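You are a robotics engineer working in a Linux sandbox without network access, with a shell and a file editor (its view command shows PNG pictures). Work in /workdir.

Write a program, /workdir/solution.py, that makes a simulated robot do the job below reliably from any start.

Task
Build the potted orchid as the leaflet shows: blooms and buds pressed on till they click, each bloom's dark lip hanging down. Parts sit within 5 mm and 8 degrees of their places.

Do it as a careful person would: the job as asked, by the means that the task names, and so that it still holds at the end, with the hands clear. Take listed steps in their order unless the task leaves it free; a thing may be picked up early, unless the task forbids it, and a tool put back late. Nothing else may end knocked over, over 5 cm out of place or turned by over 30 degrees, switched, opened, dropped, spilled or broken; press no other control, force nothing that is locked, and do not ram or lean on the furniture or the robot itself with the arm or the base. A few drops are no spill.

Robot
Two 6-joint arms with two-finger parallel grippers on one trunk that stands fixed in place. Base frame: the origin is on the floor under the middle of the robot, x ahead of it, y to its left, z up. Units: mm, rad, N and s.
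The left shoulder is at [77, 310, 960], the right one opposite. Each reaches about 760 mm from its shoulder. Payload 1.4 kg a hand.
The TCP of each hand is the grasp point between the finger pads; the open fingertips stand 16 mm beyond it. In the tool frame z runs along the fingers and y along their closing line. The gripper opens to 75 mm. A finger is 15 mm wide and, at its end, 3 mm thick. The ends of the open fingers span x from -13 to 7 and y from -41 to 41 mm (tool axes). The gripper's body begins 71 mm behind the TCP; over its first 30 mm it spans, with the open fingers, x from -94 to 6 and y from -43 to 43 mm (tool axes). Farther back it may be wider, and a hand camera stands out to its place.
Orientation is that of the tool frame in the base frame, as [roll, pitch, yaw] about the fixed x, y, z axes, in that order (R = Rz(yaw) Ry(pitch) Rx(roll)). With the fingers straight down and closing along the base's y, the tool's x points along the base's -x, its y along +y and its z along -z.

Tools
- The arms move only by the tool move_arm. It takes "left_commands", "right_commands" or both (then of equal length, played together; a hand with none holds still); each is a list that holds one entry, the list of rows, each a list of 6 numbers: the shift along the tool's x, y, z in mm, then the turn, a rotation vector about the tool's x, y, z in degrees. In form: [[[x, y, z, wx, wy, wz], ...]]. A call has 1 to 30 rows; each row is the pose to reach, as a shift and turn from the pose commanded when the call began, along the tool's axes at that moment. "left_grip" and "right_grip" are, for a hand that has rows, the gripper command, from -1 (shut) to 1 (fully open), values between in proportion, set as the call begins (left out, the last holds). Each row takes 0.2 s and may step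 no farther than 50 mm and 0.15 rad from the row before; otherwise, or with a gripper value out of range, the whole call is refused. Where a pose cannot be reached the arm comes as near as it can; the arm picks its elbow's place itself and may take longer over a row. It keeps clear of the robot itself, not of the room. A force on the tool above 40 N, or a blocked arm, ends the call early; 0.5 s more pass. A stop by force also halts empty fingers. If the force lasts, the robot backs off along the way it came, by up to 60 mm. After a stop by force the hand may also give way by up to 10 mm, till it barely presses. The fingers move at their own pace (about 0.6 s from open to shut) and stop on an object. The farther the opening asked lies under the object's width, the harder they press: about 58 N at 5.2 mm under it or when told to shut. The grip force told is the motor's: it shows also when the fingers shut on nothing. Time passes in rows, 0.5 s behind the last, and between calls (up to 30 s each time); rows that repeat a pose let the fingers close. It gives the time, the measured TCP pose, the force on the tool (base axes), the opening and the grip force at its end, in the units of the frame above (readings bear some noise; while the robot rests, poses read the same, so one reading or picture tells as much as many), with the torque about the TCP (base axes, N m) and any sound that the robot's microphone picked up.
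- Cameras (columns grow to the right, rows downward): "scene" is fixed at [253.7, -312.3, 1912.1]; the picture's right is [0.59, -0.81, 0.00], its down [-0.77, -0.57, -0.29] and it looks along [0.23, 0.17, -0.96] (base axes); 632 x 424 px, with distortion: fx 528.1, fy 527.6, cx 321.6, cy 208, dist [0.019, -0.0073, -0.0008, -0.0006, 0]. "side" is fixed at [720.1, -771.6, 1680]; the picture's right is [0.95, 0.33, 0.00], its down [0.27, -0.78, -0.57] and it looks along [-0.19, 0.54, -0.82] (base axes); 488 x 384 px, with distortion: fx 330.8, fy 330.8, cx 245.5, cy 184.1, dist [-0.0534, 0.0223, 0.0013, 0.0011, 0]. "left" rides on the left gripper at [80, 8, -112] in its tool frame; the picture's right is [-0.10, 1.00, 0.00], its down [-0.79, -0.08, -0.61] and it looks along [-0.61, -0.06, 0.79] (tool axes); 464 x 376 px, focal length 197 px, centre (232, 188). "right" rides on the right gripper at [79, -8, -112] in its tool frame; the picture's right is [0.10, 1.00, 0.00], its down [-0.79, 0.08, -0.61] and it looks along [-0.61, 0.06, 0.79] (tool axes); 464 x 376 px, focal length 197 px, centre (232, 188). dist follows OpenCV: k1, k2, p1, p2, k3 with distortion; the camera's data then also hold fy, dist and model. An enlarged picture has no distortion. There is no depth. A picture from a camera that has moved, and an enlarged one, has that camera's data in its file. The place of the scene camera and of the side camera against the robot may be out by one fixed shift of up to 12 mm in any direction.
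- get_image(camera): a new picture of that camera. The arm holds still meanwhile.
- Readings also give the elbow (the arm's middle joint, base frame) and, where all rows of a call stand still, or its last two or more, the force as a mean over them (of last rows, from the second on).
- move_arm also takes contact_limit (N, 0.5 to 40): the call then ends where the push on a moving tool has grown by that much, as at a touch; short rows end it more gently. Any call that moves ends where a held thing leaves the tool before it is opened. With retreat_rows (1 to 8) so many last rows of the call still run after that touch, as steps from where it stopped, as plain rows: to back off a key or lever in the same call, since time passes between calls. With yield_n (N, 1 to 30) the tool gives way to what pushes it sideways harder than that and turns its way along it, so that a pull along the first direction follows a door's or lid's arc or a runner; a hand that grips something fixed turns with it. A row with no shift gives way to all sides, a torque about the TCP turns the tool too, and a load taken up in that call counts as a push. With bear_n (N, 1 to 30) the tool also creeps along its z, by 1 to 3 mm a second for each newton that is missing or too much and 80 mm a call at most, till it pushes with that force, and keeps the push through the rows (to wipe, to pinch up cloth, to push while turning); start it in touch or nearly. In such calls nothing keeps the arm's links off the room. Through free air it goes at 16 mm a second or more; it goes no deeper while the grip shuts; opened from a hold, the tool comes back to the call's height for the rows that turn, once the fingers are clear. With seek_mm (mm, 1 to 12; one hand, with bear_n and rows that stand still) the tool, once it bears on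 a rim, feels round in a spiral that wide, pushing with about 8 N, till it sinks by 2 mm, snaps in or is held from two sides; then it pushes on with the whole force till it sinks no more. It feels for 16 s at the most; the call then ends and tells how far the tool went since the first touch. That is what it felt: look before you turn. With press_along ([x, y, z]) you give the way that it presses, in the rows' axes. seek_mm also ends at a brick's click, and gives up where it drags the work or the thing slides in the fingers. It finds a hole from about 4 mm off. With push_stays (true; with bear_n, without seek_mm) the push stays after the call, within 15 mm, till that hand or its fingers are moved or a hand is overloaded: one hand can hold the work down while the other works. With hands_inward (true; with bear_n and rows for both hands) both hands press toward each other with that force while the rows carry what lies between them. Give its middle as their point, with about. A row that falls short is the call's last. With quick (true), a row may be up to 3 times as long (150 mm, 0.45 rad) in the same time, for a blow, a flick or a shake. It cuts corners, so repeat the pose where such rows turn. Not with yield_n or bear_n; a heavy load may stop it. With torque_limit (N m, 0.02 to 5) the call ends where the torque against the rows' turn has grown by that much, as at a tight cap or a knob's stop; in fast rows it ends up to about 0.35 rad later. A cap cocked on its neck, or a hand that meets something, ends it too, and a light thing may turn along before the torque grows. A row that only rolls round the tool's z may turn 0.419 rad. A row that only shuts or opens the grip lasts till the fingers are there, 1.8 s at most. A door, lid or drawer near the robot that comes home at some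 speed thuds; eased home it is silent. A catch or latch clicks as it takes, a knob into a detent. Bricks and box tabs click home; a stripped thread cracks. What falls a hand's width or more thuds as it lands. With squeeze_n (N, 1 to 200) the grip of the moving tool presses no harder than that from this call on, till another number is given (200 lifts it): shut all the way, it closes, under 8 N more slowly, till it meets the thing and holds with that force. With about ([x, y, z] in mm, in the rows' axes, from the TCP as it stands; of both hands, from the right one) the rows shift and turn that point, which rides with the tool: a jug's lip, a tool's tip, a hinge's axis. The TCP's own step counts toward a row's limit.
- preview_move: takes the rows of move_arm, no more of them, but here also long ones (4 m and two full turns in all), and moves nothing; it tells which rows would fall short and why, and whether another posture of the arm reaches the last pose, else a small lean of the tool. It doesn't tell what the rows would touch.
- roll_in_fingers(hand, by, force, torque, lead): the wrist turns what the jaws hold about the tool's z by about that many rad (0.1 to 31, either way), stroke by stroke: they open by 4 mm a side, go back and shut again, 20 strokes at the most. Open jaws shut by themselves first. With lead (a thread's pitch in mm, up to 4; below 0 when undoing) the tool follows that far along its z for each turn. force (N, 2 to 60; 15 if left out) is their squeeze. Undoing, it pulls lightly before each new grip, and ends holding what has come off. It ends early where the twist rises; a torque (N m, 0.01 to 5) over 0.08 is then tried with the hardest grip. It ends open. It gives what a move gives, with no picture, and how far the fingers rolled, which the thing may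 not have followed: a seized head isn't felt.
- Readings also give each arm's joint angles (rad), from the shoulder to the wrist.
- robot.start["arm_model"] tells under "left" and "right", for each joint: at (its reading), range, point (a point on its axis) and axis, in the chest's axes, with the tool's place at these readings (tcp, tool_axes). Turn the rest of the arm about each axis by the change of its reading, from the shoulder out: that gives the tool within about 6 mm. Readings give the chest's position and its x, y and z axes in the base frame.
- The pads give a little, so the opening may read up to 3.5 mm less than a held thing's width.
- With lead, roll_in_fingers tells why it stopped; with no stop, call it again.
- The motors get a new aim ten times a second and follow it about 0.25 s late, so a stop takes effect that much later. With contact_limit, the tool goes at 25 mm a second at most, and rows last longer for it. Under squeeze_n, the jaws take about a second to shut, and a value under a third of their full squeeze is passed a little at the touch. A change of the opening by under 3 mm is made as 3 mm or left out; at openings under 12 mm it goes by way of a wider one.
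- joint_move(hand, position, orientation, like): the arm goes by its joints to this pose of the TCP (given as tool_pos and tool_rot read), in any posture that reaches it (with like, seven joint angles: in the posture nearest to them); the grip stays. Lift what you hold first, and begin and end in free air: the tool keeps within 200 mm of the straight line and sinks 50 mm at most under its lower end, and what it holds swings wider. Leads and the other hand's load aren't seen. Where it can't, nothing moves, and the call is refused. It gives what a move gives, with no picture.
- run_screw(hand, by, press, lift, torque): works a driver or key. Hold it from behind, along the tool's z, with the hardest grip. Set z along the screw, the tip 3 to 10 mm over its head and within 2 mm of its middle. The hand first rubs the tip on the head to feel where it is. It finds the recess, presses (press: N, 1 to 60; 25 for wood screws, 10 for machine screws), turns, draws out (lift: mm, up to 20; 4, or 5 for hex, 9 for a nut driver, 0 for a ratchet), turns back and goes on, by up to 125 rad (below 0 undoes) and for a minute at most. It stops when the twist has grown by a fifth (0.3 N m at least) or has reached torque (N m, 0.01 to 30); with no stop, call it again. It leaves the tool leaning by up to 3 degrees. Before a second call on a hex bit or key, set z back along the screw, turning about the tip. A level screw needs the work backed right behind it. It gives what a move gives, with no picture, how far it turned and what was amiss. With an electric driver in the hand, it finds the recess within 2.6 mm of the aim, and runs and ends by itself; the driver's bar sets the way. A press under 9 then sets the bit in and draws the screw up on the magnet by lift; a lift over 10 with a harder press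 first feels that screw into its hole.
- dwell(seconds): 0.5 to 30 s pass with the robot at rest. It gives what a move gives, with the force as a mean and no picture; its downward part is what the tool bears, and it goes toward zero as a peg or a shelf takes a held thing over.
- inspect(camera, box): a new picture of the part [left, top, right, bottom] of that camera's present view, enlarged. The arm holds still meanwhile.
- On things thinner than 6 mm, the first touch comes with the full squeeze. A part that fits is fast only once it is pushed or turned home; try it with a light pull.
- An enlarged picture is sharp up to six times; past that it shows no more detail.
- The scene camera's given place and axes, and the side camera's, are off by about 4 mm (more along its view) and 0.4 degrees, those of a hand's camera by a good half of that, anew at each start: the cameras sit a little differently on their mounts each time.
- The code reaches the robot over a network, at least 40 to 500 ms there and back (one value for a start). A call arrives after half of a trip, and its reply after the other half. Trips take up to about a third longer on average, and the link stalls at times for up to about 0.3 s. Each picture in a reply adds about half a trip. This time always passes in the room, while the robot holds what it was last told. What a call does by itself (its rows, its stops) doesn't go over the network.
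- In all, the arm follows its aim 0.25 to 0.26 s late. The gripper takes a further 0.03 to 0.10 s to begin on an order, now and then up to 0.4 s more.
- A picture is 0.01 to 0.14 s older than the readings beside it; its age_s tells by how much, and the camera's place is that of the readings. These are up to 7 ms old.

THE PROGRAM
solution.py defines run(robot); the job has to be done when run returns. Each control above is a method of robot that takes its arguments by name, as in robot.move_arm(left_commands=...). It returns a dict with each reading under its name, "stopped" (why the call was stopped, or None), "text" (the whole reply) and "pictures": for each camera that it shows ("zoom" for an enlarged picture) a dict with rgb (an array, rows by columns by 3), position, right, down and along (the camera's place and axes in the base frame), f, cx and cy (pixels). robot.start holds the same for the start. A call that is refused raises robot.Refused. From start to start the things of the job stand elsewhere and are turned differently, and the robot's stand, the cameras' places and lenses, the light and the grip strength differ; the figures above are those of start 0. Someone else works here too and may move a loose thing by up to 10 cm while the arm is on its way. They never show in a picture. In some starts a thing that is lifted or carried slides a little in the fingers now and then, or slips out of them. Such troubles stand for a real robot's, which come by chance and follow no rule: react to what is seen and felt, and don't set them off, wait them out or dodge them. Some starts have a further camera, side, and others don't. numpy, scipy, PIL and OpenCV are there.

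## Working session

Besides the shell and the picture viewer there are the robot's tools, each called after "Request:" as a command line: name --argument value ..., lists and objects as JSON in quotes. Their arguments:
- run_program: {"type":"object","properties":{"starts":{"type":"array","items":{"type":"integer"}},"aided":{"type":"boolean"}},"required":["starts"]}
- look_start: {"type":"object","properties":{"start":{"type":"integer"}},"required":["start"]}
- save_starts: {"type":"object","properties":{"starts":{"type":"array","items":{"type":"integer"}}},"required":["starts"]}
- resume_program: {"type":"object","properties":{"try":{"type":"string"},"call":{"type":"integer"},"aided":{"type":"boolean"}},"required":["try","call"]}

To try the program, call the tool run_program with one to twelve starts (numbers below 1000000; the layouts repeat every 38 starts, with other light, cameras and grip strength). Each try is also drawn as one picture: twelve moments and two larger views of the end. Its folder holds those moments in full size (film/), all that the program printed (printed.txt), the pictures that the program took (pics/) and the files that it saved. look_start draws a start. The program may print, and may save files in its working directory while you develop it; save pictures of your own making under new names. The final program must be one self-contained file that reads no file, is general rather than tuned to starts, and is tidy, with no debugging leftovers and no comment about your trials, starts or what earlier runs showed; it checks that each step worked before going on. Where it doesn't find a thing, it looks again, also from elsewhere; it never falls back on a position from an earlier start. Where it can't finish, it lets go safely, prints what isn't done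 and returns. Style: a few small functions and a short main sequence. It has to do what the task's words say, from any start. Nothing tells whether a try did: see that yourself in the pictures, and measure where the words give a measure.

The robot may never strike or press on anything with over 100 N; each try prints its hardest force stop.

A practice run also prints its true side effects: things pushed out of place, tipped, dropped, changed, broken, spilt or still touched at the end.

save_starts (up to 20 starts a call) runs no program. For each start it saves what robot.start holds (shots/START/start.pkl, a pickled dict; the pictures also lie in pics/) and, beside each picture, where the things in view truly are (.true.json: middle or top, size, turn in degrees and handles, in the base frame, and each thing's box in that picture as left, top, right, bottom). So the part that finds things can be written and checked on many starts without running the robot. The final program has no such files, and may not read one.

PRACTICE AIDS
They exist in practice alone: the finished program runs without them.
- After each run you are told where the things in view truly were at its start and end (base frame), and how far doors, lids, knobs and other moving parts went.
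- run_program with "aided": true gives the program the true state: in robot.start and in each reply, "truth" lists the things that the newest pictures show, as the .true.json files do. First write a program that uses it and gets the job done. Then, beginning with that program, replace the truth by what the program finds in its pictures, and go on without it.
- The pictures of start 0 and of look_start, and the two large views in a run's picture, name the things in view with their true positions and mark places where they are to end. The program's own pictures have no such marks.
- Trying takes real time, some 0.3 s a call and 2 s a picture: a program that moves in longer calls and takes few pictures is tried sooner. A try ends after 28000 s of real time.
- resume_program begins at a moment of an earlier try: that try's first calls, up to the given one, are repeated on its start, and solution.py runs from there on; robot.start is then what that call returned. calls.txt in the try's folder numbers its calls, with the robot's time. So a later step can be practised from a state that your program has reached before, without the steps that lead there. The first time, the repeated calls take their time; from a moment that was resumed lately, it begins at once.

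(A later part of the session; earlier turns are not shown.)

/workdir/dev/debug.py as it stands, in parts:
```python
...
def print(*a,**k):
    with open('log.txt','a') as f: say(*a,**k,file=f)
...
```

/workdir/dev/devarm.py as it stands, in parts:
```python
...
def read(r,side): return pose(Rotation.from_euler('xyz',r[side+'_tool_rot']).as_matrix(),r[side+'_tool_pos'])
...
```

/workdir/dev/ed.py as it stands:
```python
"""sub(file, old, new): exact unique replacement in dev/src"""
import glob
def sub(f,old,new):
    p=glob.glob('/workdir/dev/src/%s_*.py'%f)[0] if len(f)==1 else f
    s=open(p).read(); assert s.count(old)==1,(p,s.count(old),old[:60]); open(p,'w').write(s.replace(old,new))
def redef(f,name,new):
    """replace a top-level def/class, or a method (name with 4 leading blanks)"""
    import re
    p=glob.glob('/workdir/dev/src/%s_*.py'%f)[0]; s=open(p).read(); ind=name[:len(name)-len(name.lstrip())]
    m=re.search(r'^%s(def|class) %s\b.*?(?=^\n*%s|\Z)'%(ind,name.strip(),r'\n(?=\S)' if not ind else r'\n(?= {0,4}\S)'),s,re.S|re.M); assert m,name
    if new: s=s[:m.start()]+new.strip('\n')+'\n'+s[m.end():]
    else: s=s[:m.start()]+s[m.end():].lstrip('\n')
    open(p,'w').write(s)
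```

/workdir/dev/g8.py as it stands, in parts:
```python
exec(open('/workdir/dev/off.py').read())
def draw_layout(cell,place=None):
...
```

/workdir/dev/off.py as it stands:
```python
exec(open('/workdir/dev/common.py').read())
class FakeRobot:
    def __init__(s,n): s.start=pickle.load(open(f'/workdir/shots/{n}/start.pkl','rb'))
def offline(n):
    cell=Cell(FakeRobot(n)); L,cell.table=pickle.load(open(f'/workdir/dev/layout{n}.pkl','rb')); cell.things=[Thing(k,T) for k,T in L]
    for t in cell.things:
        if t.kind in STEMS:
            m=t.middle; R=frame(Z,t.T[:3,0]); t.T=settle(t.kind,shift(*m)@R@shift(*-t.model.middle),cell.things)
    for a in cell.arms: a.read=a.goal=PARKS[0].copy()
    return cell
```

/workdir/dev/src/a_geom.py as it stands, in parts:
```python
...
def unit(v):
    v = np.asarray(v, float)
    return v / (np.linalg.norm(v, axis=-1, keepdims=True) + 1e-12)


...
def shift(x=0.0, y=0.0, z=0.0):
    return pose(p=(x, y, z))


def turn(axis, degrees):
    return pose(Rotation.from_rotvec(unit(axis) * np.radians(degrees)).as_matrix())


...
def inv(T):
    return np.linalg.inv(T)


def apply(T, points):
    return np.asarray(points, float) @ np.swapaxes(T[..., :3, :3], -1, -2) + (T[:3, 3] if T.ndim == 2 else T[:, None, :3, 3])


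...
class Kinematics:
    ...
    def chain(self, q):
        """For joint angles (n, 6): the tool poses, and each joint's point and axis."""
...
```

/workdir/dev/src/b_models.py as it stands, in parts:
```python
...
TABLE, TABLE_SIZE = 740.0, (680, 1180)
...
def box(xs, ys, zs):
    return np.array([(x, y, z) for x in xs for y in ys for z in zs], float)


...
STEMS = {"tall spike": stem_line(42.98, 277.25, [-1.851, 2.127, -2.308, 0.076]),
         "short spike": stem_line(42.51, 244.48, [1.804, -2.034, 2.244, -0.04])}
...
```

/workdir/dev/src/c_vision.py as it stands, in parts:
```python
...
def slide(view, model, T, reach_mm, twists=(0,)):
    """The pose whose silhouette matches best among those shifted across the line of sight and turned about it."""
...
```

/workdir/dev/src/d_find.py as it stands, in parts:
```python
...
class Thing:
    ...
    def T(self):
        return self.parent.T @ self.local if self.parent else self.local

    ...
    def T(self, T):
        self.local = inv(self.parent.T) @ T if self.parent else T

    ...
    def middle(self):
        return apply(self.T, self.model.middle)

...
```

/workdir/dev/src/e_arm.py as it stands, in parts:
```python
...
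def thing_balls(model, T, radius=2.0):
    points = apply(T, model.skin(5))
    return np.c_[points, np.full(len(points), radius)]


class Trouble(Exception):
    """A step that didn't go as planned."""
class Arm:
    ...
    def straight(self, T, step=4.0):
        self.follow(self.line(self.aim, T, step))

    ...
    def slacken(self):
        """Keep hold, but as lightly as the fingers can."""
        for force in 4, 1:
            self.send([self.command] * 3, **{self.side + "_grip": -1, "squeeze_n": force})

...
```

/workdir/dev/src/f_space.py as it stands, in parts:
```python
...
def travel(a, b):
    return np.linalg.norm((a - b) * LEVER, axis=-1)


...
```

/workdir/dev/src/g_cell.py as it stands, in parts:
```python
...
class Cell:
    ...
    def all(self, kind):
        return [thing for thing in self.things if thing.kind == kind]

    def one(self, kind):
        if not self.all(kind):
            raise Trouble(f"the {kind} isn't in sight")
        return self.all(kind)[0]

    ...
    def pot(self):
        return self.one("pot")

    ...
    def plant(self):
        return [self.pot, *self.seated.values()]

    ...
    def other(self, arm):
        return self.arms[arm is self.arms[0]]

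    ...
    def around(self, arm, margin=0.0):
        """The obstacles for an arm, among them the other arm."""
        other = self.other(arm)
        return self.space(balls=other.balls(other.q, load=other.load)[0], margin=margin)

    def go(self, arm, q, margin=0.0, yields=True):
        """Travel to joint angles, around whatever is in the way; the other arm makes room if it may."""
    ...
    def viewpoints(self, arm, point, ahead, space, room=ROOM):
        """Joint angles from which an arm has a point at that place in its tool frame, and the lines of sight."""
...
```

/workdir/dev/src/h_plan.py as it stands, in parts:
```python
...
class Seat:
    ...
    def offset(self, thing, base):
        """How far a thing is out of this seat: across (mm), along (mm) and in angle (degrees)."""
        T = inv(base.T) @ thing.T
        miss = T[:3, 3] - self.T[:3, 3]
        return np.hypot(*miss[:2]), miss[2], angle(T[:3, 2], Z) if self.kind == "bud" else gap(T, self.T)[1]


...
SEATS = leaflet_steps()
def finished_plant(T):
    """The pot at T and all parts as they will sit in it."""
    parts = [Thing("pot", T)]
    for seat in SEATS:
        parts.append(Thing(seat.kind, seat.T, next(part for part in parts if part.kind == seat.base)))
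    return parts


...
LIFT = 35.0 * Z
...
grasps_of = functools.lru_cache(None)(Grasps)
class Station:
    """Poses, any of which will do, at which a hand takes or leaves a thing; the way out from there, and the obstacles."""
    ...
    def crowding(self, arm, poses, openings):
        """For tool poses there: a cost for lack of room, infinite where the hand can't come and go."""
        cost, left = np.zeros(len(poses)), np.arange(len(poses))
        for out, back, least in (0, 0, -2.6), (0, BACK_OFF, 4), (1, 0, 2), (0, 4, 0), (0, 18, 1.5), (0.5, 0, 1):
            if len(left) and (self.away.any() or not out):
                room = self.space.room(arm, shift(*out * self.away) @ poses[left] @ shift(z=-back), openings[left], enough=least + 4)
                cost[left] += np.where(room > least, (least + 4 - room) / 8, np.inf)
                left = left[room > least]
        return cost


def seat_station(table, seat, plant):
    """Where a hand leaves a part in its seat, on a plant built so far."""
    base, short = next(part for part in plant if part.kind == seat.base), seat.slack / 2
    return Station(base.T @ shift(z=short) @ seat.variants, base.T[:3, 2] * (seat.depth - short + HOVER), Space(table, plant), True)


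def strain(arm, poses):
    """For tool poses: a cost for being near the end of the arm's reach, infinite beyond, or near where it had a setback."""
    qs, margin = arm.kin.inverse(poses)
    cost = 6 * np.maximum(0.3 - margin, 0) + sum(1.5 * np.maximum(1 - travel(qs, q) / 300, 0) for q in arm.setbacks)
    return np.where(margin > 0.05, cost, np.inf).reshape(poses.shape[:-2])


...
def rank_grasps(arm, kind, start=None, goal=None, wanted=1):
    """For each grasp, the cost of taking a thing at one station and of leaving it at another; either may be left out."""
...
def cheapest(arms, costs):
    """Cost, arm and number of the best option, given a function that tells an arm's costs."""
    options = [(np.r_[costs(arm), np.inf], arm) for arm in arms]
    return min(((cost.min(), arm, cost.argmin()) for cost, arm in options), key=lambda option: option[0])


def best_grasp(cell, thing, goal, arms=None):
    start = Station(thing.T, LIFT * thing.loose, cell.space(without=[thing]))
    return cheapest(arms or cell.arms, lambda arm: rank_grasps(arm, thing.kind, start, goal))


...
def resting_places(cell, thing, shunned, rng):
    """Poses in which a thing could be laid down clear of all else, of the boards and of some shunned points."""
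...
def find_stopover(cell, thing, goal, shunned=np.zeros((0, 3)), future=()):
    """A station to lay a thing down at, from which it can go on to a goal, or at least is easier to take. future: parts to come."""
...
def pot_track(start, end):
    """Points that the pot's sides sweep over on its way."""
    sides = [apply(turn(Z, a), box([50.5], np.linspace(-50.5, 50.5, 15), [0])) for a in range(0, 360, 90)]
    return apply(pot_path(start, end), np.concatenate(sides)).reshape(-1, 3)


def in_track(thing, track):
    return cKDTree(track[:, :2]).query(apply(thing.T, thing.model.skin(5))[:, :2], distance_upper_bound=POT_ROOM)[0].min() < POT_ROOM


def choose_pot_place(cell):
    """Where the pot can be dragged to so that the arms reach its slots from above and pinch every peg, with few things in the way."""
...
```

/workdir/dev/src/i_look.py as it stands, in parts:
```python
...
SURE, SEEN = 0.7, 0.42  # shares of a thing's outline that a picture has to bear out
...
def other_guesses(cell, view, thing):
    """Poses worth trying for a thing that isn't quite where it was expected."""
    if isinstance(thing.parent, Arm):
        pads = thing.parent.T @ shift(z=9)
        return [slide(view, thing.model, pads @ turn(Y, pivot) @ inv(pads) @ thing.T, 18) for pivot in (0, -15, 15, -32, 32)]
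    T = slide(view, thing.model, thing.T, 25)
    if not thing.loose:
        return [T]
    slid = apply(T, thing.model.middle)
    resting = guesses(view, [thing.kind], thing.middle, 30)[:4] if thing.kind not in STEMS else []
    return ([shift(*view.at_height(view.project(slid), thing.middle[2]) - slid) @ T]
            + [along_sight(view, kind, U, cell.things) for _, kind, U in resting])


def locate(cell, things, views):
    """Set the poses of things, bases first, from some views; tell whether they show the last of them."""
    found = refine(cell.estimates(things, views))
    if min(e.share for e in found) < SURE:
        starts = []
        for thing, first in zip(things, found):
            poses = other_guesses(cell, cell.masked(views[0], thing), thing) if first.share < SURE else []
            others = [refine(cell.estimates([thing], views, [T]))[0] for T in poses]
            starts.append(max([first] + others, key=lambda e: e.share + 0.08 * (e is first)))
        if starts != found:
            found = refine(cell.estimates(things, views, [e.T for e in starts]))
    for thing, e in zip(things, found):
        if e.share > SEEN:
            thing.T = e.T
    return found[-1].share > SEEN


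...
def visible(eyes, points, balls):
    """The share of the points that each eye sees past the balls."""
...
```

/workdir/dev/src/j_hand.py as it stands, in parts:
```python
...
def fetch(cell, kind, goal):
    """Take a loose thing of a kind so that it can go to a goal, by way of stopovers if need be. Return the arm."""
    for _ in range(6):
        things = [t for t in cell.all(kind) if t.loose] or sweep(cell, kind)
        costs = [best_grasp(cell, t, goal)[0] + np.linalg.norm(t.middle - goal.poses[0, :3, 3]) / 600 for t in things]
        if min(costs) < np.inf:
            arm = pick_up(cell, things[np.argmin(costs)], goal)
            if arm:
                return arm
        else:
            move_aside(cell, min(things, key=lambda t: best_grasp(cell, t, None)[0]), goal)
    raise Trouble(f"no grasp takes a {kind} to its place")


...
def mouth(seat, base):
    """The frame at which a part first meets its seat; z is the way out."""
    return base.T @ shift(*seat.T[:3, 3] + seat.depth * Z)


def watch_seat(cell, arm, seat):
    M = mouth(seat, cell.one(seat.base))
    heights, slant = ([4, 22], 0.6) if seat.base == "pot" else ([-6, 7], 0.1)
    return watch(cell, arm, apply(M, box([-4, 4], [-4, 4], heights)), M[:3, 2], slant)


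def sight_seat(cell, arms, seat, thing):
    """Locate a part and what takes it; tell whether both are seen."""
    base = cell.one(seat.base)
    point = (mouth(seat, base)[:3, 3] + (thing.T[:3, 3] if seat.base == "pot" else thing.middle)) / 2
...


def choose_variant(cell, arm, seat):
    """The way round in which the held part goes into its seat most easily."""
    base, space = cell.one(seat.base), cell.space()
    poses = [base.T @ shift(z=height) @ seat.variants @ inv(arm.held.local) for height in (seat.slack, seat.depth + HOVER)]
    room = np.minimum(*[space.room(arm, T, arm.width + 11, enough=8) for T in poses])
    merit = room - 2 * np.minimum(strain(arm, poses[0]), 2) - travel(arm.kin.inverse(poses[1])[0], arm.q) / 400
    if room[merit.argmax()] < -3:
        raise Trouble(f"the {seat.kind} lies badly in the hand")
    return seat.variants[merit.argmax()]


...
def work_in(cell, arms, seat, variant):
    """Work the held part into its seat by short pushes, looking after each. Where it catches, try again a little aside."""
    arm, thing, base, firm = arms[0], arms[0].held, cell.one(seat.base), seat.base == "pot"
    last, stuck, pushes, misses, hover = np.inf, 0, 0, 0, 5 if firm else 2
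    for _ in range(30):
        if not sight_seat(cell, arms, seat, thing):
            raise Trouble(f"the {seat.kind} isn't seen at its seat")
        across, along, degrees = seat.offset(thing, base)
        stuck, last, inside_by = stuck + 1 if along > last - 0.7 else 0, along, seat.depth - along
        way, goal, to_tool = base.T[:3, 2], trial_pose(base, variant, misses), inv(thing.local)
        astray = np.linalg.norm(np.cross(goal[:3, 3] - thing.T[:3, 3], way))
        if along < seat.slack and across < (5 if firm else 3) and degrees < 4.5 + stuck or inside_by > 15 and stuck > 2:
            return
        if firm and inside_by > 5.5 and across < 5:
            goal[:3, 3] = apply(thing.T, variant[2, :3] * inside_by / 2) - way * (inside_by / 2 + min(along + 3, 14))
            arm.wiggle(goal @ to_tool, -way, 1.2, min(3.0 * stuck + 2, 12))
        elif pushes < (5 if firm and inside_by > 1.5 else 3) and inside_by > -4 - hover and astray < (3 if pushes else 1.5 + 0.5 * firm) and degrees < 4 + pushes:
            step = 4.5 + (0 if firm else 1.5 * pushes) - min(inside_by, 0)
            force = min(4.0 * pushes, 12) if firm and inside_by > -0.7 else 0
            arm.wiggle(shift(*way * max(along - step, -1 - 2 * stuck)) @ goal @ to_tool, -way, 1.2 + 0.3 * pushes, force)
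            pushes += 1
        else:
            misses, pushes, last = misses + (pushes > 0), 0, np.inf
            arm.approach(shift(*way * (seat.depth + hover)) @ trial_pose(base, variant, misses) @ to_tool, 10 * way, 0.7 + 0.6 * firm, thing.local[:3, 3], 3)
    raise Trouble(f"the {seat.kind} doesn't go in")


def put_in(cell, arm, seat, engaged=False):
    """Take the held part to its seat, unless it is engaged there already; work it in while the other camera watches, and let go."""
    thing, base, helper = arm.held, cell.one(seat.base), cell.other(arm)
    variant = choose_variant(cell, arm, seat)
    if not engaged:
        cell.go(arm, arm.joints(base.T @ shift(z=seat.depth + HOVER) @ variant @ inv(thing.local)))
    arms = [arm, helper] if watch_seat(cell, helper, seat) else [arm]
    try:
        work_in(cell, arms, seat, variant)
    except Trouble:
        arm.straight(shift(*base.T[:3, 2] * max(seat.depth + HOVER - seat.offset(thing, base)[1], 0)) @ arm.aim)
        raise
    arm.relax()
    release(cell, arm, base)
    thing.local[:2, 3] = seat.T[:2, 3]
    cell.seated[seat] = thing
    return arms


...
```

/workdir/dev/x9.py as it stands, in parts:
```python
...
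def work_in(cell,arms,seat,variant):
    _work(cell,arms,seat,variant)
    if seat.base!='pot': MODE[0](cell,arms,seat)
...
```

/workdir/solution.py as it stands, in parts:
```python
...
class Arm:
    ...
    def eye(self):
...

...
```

View /tmp/l1.png

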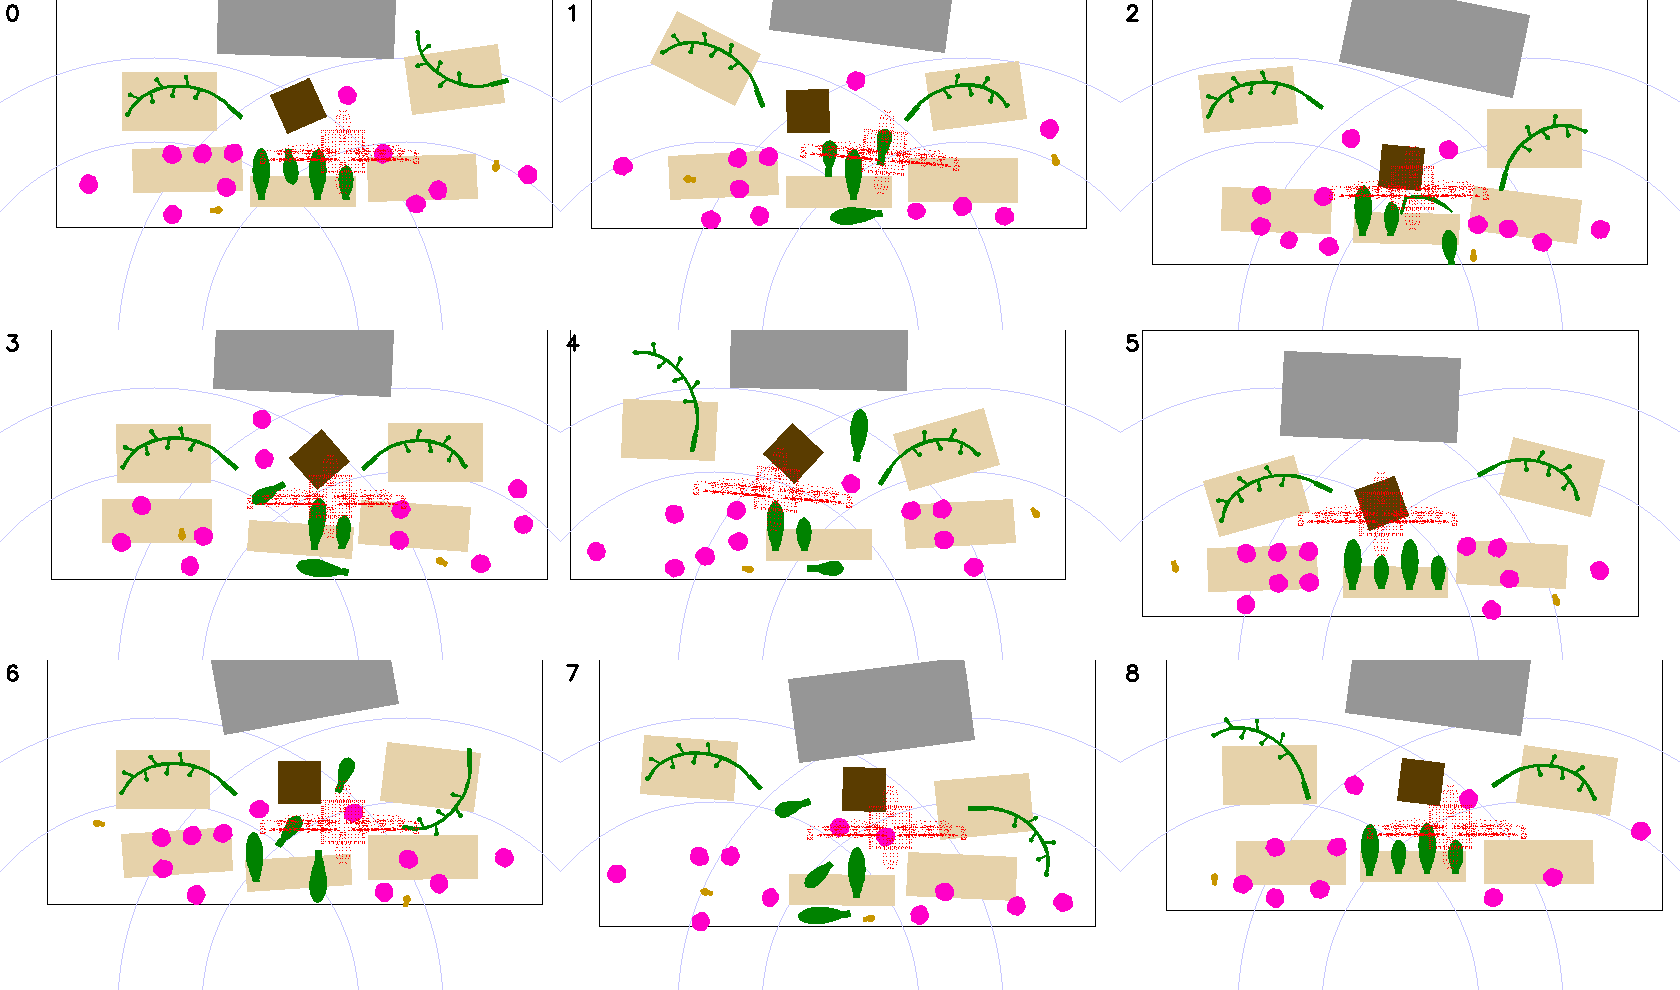

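View /tmp/l2.png

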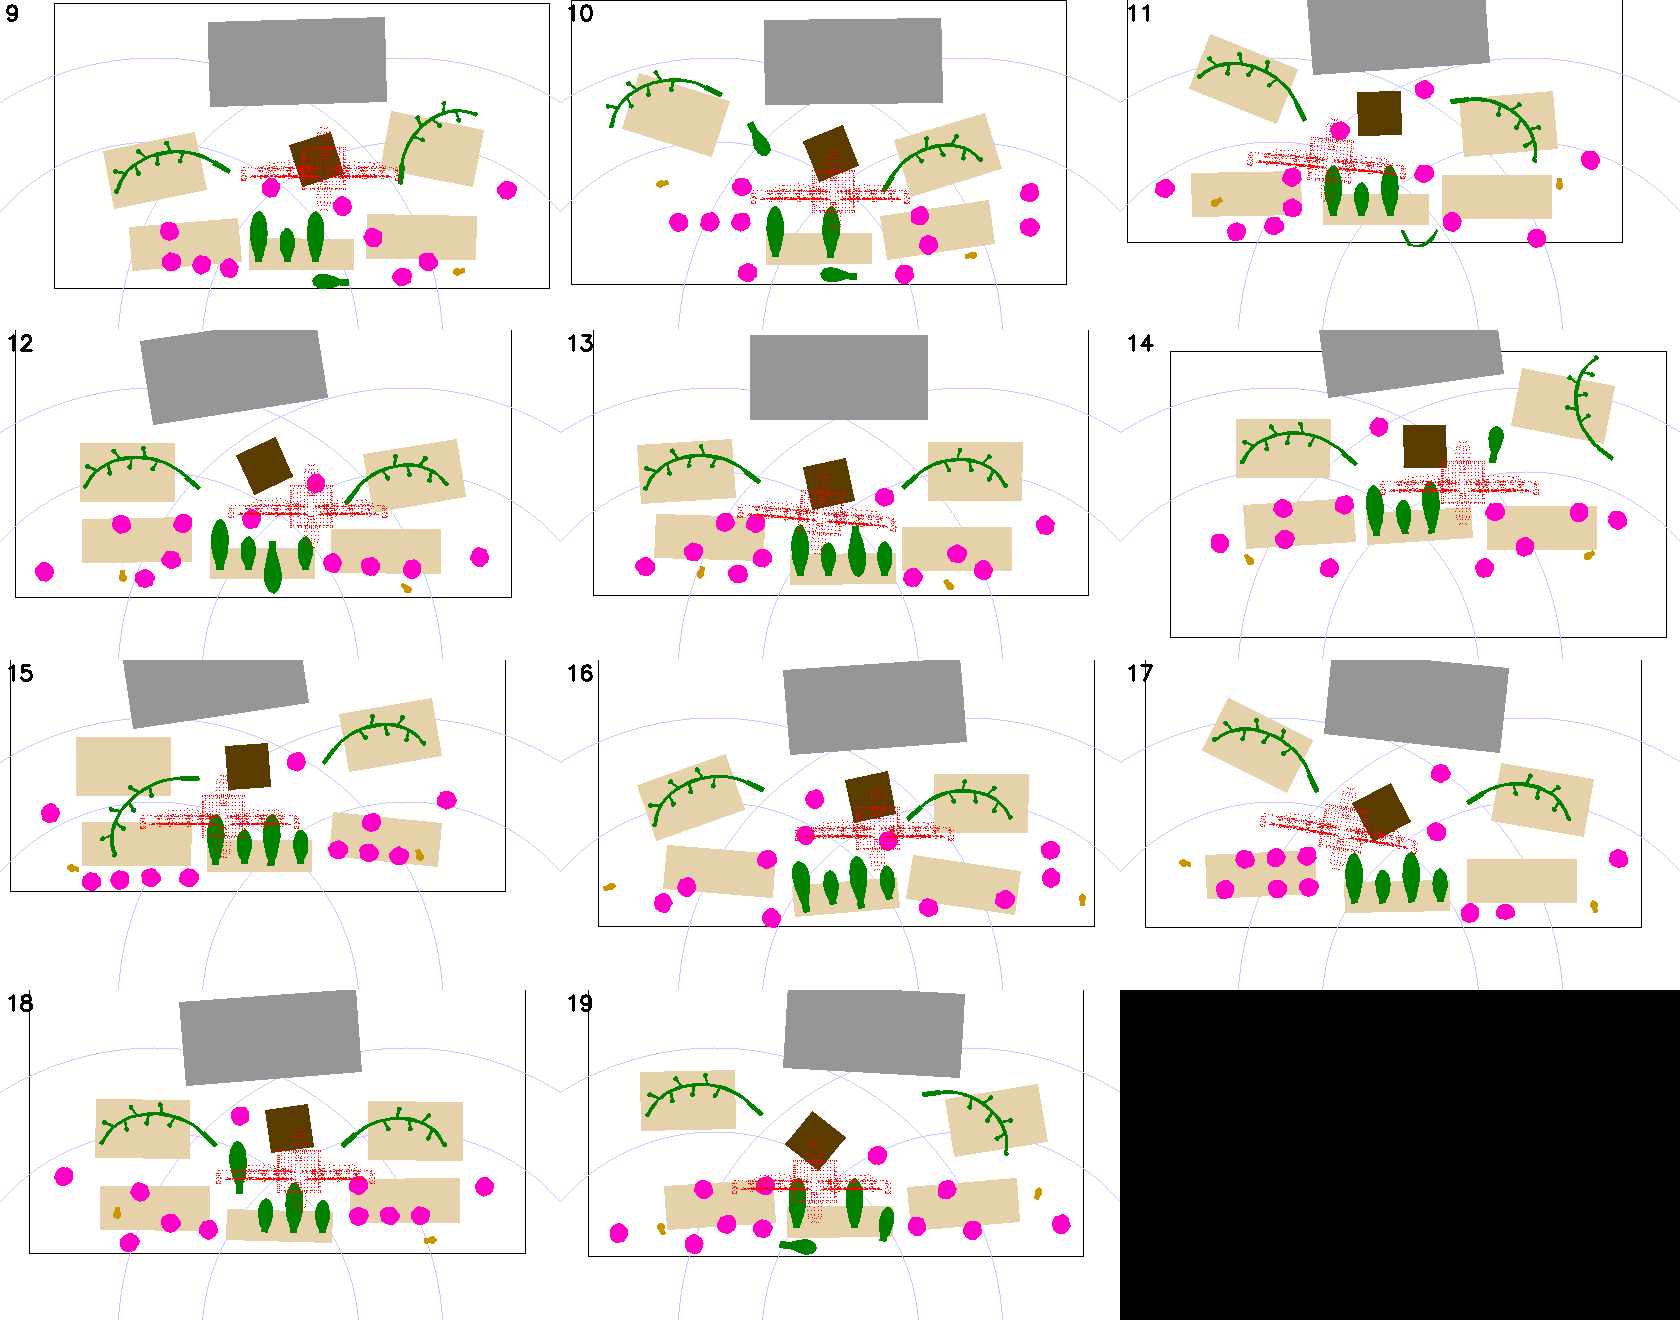

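```bash
cd /workdir; cat > /tmp/e.py <<'E'
import sys; sys.path.insert(0,'/workdir/dev')
from ed import *
sub('i','''    T = slide(view, thing.model, thing.T, 25)
    if not thing.loose:
        return [T]
''','''    T = slide(view, thing.model, thing.T, 25)
    if thing.kind in STEMS and thing.parent:
        outward = np.sign(STEMS[thing.kind][-1, 0])
        return [T] + [thing.T @ turn(Y, outward * yaw) @ turn(X, -tilt) for yaw, tilt in ((3.5, 0), (-3.5, 0), (1, 2), (-1, -2), (4, 3))]
    if not thing.loose:
        return [T]
''')
sub('i','tell whether they show the last of them."""','tell whether they show them. The pot may be hidden by what sits in it."""')
sub('i','return found[-1].share > SEEN','return all(e.share > SEEN or thing.kind == "pot" and len(things) > 1 for thing, e in zip(things, found))')
redef('i','watch','''
def watch(cell, arm, points, axis, slant, elsewhere=False):
    """Bring a camera to where it sees some points past the other hand, at about that cosine to an axis. Tell if it got there."""
    worker, focus = cell.other(arm), points.mean(0)
    near = [t for t in cell.plant if np.linalg.norm(t.middle - focus) < t.model.radius + 80]
    balls = np.concatenate([worker.balls(worker.q)[0]] + [thing_balls(t.model, t.T, 2.5) for t in near])
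    greens = np.concatenate([thing_balls(t.model, t.T, 3) for t in cell.plant if t.kind != "bloom"])
    space, options = cell.around(arm), []
    for ahead in (90, 170, 280):
        qs, sights = cell.viewpoints(arm, focus, (15, 0, ahead), space, 20)
        steep, alike, same = (np.abs(sights @ unit(v)) for v in (axis, focus - worker.eye[:3, 3], focus - arm.eye[:3, 3]))
        askew = 1 - (unit(sights - np.outer(sights @ axis, axis)) @ worker.T[:3, 1]) ** 2
        moved = 2 * same ** 8 if elsewhere else travel(qs, arm.q) / 1500
        options += zip(ahead / 250 + 3 * (steep - slant) ** 2 + alike ** 4 + askew ** 2 * bool(worker.held) + moved, qs)
    options = sorted(options, key=lambda option: option[0])[:240]
    if not options:
        return False
    cost, qs = (np.array(v) for v in zip(*options))
    eyes = (arm.kin.chain(qs)[0] @ arm.mount)[:, :3, 3]
    for weight, places, obstacles in (4, eyes, balls), (1.5, 3 * focus - 2 * eyes, greens):
        cost -= weight * np.concatenate([visible(part, points, obstacles) for part in np.array_split(places, len(eyes) // 20 + 1)])
    for q in qs[np.argsort(cost)[:12:5]]:
        with contextlib.suppress(Trouble):
            cell.go(arm, q, yields=False)
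            return True
    return False
''')
redef('j','watch_seat','''
def watch_seat(cell, arm, seat, elsewhere=False):
    M = mouth(seat, cell.one(seat.base))
    heights, slant = ([4, 22], 0.6) if seat.base == "pot" else ([-6, 7], 0.15)
    return watch(cell, arm, apply(M, box([-4, 4], [-4, 4], heights)), M[:3, 2], slant, elsewhere)
''')
sub('j','''def choose_variant(''','''def sight_held(cell, arms, seat):
    """Locate the held part and what takes it; the other camera moves if it has to."""
    for second_try in False, True:
        if (not second_try or watch_seat(cell, arms[-1], seat, True)) and sight_seat(cell, arms, seat, arms[0].held):
            return
    raise Trouble(f"the {seat.kind} isn't seen at its seat")


def choose_variant(''')
sub('j','''        if not sight_seat(cell, arms, seat, thing):
            raise Trouble(f"the {seat.kind} isn't seen at its seat")
        across, along, degrees''','''        across, along, degrees''')
sub('j','''thing.local[:3, 3], 3)
    raise Trouble(f"the {seat.kind} doesn't go in")
''','''thing.local[:3, 3], 3)
        sight_held(cell, arms, seat)
    raise Trouble(f"the {seat.kind} doesn't go in")


def ease_off(cell, arms, seat, rest):
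    """Let a spike that was pushed back come forward to its rest pose, and slacken the grip; else it flings the part off."""
    arm, spike = arms[0], cell.one(seat.base)
    for _ in range(5):
        bent = (inv(spike.T @ seat.T) @ rest @ seat.T)[2, 3]
        if bent < 1.5 or seat.offset(arm.held, spike)[1] > 3.1:
            break
        arm.straight(shift(*spike.T[:3, 2] * np.clip(bent / 2, 1.5, 3)) @ arm.aim, 0.6)
        sight_held(cell, arms, seat)
    arm.slacken()
''')
sub('j','''    arms = [arm, helper] if watch_seat(cell, helper, seat) else [arm]
    try:
        work_in(cell, arms, seat, variant)
''','''    try:
        if not watch_seat(cell, helper, seat):
            raise Trouble(f"the {helper.side} camera can't watch the {seat.kind} go in")
        sight_held(cell, arms, seat)
        rest = base.T
        work_in(cell, arms, seat, variant)
        if seat.base != "pot":
            ease_off(cell, arms, seat, rest)
''')
sub('j','''    thing, base, helper = arm.held, cell.one(seat.base), cell.other(arm)
    variant = choose_variant(cell, arm, seat)''','''    thing, base, helper = arm.held, cell.one(seat.base), cell.other(arm)
    arms, variant = [arm, helper], choose_variant(cell, arm, seat)''')
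sub('j','''best_grasp(cell, t, goal)[0] + np.linalg.norm(t.middle - goal.poses[0, :3, 3]) / 600 for t in things]''','''best_grasp(cell, t, goal)[0] - t.middle[1] / 300 for t in things]''')
sub('j','"""Take a loose thing of a kind so that it can go to a goal, by way of stopovers if need be. Return the arm."""','"""Take a loose thing of a kind, leftmost first, so that it can go to a goal, by way of stopovers if need be. Return the arm."""')
sub('h','''                left = left[room > least]
        return cost
''','''                left = left[room > least]
        for pivot in (-7, 7) if self.firm and len(left) else ():
            room = self.space.room(arm, poses[left] @ shift(z=9) @ turn(Y, pivot) @ shift(z=-9), openings[left], enough=0)
            cost[left] += np.clip(-1 - room, 0, 4) / 2.5
        return cost
''')
sub('k','''        for seat in SEATS:
            if any''','''        for seat in (SEATS[1::-1] if cell.pot.T[1, 3] > 0 else SEATS[:2]) + SEATS[2:]:
            if any''')
E
python /tmp/e.py; cat > dev/f11.py <<'E'
"""Planner dry run: python dev/f11.py starts"""
exec(open('/workdir/dev/off.py').read())
def tag(t): return '%s(%.0f,%.0f)'%(t.kind.split()[0][0]+t.kind.split()[-1][:2],*t.middle[:2])
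def mv(cell,thing,goal,*a):
    st=find_stopover(cell,thing,goal,*a); c,arm,k=best_grasp(cell,thing,st)
    print('[%s %s%.1f>%.0f,%.0f]'%(tag(thing),arm.side[0],c,*apply(st.poses[0],thing.model.middle)[:2]),end=' '); thing.T=st.poses[0]
for n in map(int,sys.argv[1:]):
    cell=offline(n); t0=time.time()
    if cell.pot.T[0,0]<0: cell.pot.T=cell.pot.T@turn(Z,180)
    place=choose_pot_place(cell); plant=finished_plant(place); track=pot_track(cell.pot.T,place); print('START',n,place[:2,3],end=' ')
    for tr in track,np.zeros((0,3)):
      for thing in [t for t in cell.things if t.loose]:
        last=max(i for i,s in enumerate(SEATS) if s.kind==thing.kind); future=plant[:last+1]
        later=Station(thing.T,LIFT,cell.space(without=[thing],more=future))
        if in_track(thing,tr) if len(tr) else np.isinf(cheapest(cell.arms,lambda arm:rank_grasps(arm,thing.kind,later))[0]):
            try: mv(cell,thing,seat_station(cell.table,SEATS[last],future),tr,future)
            except Trouble as e: print('!!',tag(thing),end=' ')
      cell.pot.T=place; print('|',end=' ')
    for seat in (SEATS[1::-1] if place[1,3]>0 else SEATS[:2])+SEATS[2:]:
        goal=seat_station(cell.table,seat,[x for x in cell.things if x.parent or x.kind=='pot'])
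        if not [x for x in cell.all(seat.kind) if x.loose]: continue
        try:
          for _ in range(4):
            opts=[(*best_grasp(cell,x,goal),x) for x in cell.all(seat.kind) if x.loose]
            c,arm,k,thing=min(opts,key=lambda o:o[0]-o[3].middle[1]/300)
            if c<np.inf: break
            thing=min((o[3] for o in opts),key=lambda t:best_grasp(cell,t,None)[0])
            mv(cell,thing,goal)
        except Trouble as e: print('!!',tag(thing),end=' ')
        print('%d:%s%.1f'%(SEATS.index(seat),arm.side[0],c),end=' ')
        thing.parent=cell.all(seat.base)[0]; thing.local=seat.T
    print('time %.0f'%(time.time()-t0),flush=True)
E
export OMP_NUM_THREADS=1 OPENBLAS_NUM_THREADS=1; (python dev/f11.py 0 1 2 3 4 5 6 7 8 9 > /tmp/o1 2>&1 &  python dev/f11.py 10 11 12 13 14 15 16 17 18 19 > /tmp/o2 2>&1; wait); cat /tmp/o1 /tmp/o2
```

```text
Still running in the background as job /tmp/bash_jobs.1000/8cff85924fba (pid 8351).
```

```bash
cat /tmp/o1 /tmp/o2 | sed -E 's/ ([0-9]+):[lr](0\.[0-9]|1\.[0-9])//g'
```

```text
START 0 [ 524.42 -150.  ] [lle(472,-90) r0.4>551,-359] [sle(452,-157) r1.5>415,-535] | [bbl(519,-245) r1.0>547,-486] [bbl(659,-160) r1.4>529,-547] | [sle(487,-25) r2.9>416,-541] 3:r2.0 4:l2.1 !! ssp(748,-425) 12:linf time 77
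START 1 [ 522.79 -105.  ] !! ssp(625,-285) [lle(472,-32) r3.2>420,-522] [sle(539,-103) r3.5>545,-388] [sle(511,25) l0.0>434,473] | [bbl(693,-39) r2.6>393,-465] | 3:r3.9 !! tsp(711,308) 4:linf 12:r3.5 time 61
START 2 [437.88 -30.  ] [sle(364,21) r3.3>401,-511] !! lle(387,-65) | !! lle(387,-65) [bbu(276,-175) r0.3>301,-171] | [lle(385,88) l2.6>465,117] !! lle(387,-65) 1:linf [sle(401,-511) r0.0>407,-495] [sle(298,-118) r2.6>407,-532] 4:l3.3 12:r4.6 [bbl(556,116) l0.7>311,458] time 55
START 3 [ 489.5 -120. ] [lle(425,-88) r2.6>377,-541] [sle(405,-150) r2.6>480,-483] | | [sle(496,31) l2.6>488,83] 3:r2.8 12:r2.8 [bbl(459,-288) r0.6>357,-493] [bbl(673,43) l1.4>366,496] time 50
START 4 [506. 150.] [lle(419,153) l2.6>412,485] | | [lle(637,-44) l1.0>461,489] [sle(400,86) l3.1>469,505] !! tsp(730,417) 4:linf 17:r2.2 time 52
START 5 [448.  45.] | | [lle(329,113) l3.0>474,524] [lle(328,-23) l2.6>409,509] [sle(309,-91) r2.6>436,-219] [sle(309,45) l2.6>433,517] 12:r2.0 time 58
START 6 [ 500. -150.] [bbl(521,-175) r0.2>352,-546] [sle(615,-153) r2.2>464,-566] [sle(480,-23) r1.5>526,-502] | | [lle(417,60) r3.0>603,-323] 1:r2.3 18:r3.5 time 53
START 7 [ 486.89 -120.  ] [bbl(465,-109) r0.5>423,101] | [bbl(487,1) r0.7>339,-468] | [lle(379,-40) r3.5>540,-520] [sle(534,116) l0.3>469,180] [sle(373,51) r2.7>384,-557] 4:l2.3 time 71
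START 8 [ 488.57 -120.  ] [bbl(555,-163) r0.4>354,-501] [lle(437,-64) r2.6>509,-267] [sle(417,-132) r2.6>405,-533] | | [lle(435,72) r2.6>515,-309] [sle(417,3) r2.7>400,-549] !! tsp(646,335) 4:linf 12:r2.6 time 51
START 9 [ 484. -105.] | !! sle(215,-118) | [lle(323,50) r2.6>319,-524] [lle(323,-85) r2.6>412,-400] [sle(302,-17) l2.6>399,100] !! sle(215,-118) 3:linf [bbu(239,-425) r1.6>353,1] [ssp(542,-377) r1.5>321,-478] time 55
START 10 [430.  15.] [lle(334,22) r2.6>273,-435] | !! sle(230,6) | [lle(334,154) l2.6>279,339] [sle(551,193) l2.7>536,111] !! sle(230,6) 3:linf 4:l3.0 12:r2.0 [bbl(236,220) l2.4>322,417] time 64
START 11 [504. 165.] [bbl(575,143) l1.3>356,534] [lle(432,159) l2.6>520,434] | | [lle(432,24) l2.6>513,415] [sle(329,-50) l3.6>547,421] [sle(411,92) l2.6>514,423] !! tsp(665,358) 4:linf [bbl(673,-58) r1.8>363,-438] time 53
START 12 [466. -75.] [bbl(520,-85) l1.5>391,560] | | [sle(354,-60) l2.7>447,134] [sle(355,75) r2.6>420,-421] 12:r2.3 time 54
START 13 [450.  45.] [lle(361,95) l2.6>354,518] | | [lle(358,-40) l2.7>516,321] [sle(341,28) r2.6>358,-497] [sle(342,-106) l2.8>375,507] 4:l2.3 12:r2.0 time 44
START 14 [ 522.03 -150.  ] [bbl(453,-227) r0.2>216,-110] [lle(464,-74) r0.6>298,-564] | | [lle(457,59) r2.6>302,-417] [sle(616,-226) r3.6>335,-128] !! ssp(706,-478) 12:linf [bbl(655,50) l1.3>259,-48] time 65
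START 15 [513.15 135.  ] [lle(459,153) l0.6>422,572] [sle(442,85) r0.8>479,-453] | | [lle(459,20) l0.6>414,538] [sle(479,-453) r0.0>456,-469] [sle(456,-469) r0.0>480,-468] [sle(480,-468) r0.0>377,-139] 3:l2.3 !! ssp(672,-230) 12:linf [bbl(643,-39) r1.2>404,-444] time 69
START 16 [484. -90.] [bbl(455,-115) l0.6>394,504] | | [lle(359,-45) r2.6>436,-377] [lle(348,89) r2.6>446,-364] [sle(357,-113) l2.9>469,150] [sle(345,20) r3.6>444,-349] 12:r2.3 [bbl(555,60) l1.1>400,27] 17:r2.5 18:r3.4 time 65
START 17 [484. 135.] [lle(366,109) l2.6>466,429] | | [lle(369,-27) l2.6>477,301] [sle(350,-96) r2.6>406,-96] [sle(347,41) l3.2>474,408] !! tsp(649,326) 4:linf [bbl(287,-251) r2.1>383,-465] [bbl(615,-97) r0.7>376,-514] time 57
START 18 [454. -45.] [lle(367,-34) r2.7>492,-517] | | [sle(349,35) l2.6>357,527] [sle(347,-102) r2.6>324,-474] 4:l2.0 12:r2.4 [bbl(421,-187) l2.1>368,474] [bbl(586,95) l0.8>349,503] time 59
START 19 [430.  60.] [lle(379,102) r2.6>494,-188] | [bbl(420,178) l0.0>347,471] | 1:r2.1 [lle(379,-34) l2.9>458,448] [sle(329,-109) l2.9>508,304] 4:l3.4 12:r2.1 time 54
```

```bash
cd /workdir; cat > dev/g9.py <<'E'
exec(open('/workdir/dev/off.py').read())
PL={0:(524,-150),1:(523,-105),4:(506,150),8:(489,-120),11:(504,165),14:(522,-150),15:(513,135),17:(484,135)}
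for n,kind in (0,'short spike'),(1,'tall spike'),(1,'short spike'),(4,'tall spike'),(8,'tall spike'),(11,'tall spike'),(14,'short spike'),(15,'short spike'),(17,'tall spike'):
    cell=offline(n); cell.pot.T=shift(*PL[n],TABLE); cell.things=[t for t in cell.things if 'leaf' not in t.kind or t.kind=='leaflet']
    t=cell.one(kind); g=grasps_of(kind); start=Station(t.T,LIFT,cell.space(without=[t])); i=4 if kind[0]=='t' else 12
    goal=seat_station(cell.table,SEATS[i],finished_plant(cell.pot.T)[:i+1]); out=[]
    for arm in cell.arms:
        a=rank_grasps(arm,kind,start,wanted=9999); b=rank_grasps(arm,kind,goal=goal,wanted=9999); st=strain(arm,t.T@g.T)
        pts=apply(t.T,STEMS[kind][::32]); 
        out.append('%s reach %d start %d goal %d'%(arm.side[0],np.isfinite(st).sum(),np.isfinite(a).sum(),np.isfinite(b).sum()))
        if np.isfinite(a).any(): k=a.argmin(); out.append('best %.1f at %s z %s'%(a[k],apply(g.T[k],9*Z).round(),g.T[k][:3,2])); 
        if np.isfinite(st).any(): out.append(str(np.hypot(*(pts-arm.kin.points[0])[:,:2].T).round()))
    print(n,kind,len(g.T),*out,'places',len(resting_places(cell,t,np.zeros((0,3)),np.random.default_rng(0))))
E
time python dev/g9.py
```

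```text
0 short spike 6367 l reach 0 start 0 goal 280 r reach 356 start 28 goal 408 best 1.9 at [ 24. 162.   5.] z [ 0.57 -0.57 -0.59] [656. 640. 643. 664. 700. 748.] places 301
1 tall spike 6838 l reach 155 start 38 goal 780 best 1.2 at [ 0. 41. -0.] z [ 0.    0.67 -0.74] [620. 664. 698. 720. 726. 710.] r reach 0 start 0 goal 822 places 349
1 short spike 6367 l reach 0 start 0 goal 461 r reach 520 start 131 goal 422 best 1.5 at [ 42. 109.   5.] z [-0.33  0.58 -0.74] [583. 608. 621. 623. 612. 582.] places 396
4 tall spike 6838 l reach 215 start 21 goal 758 best 1.6 at [-3. 83.  3.] z [-0.17  0.72 -0.67] [581. 635. 689. 738. 776. 793.] r reach 0 start 0 goal 525 places 521
8 tall spike 6838 l reach 418 start 84 goal 708 best 1.5 at [-39. 114.   5.] z [ 0.33  0.58 -0.74] [541. 589. 628. 656. 670. 661.] r reach 0 start 0 goal 767 places 432
11 tall spike 6838 l reach 307 start 51 goal 758 best 1.6 at [-39. 113.   5.] z [ 0.37  0.64 -0.67] [579. 623. 655. 677. 683. 667.] r reach 0 start 0 goal 456 places 332
14 short spike 6367 l reach 0 start 0 goal 281 r reach 333 start 113 goal 408 best 1.1 at [ 1. 67.  3.] z [ 0.37  0.44 -0.81] [572. 599. 640. 687. 735. 775.] places 515
15 short spike 6367 l reach 0 start 0 goal 513 r reach 283 start 73 goal 584 best 1.6 at [ 0. 57. -0.] z [-0.18  0.76 -0.63] [636. 660. 672. 673. 660. 629.] places 403
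17 tall spike 6838 l reach 388 start 77 goal 733 best 1.2 at [ 0. 41. -1.] z [ 0.    0.41 -0.91] [558. 602. 636. 658. 665. 650.] r reach 0 start 0 goal 575 places 412
real	0m39.480s
user	0m39.623s
sys	0m0.388s
```

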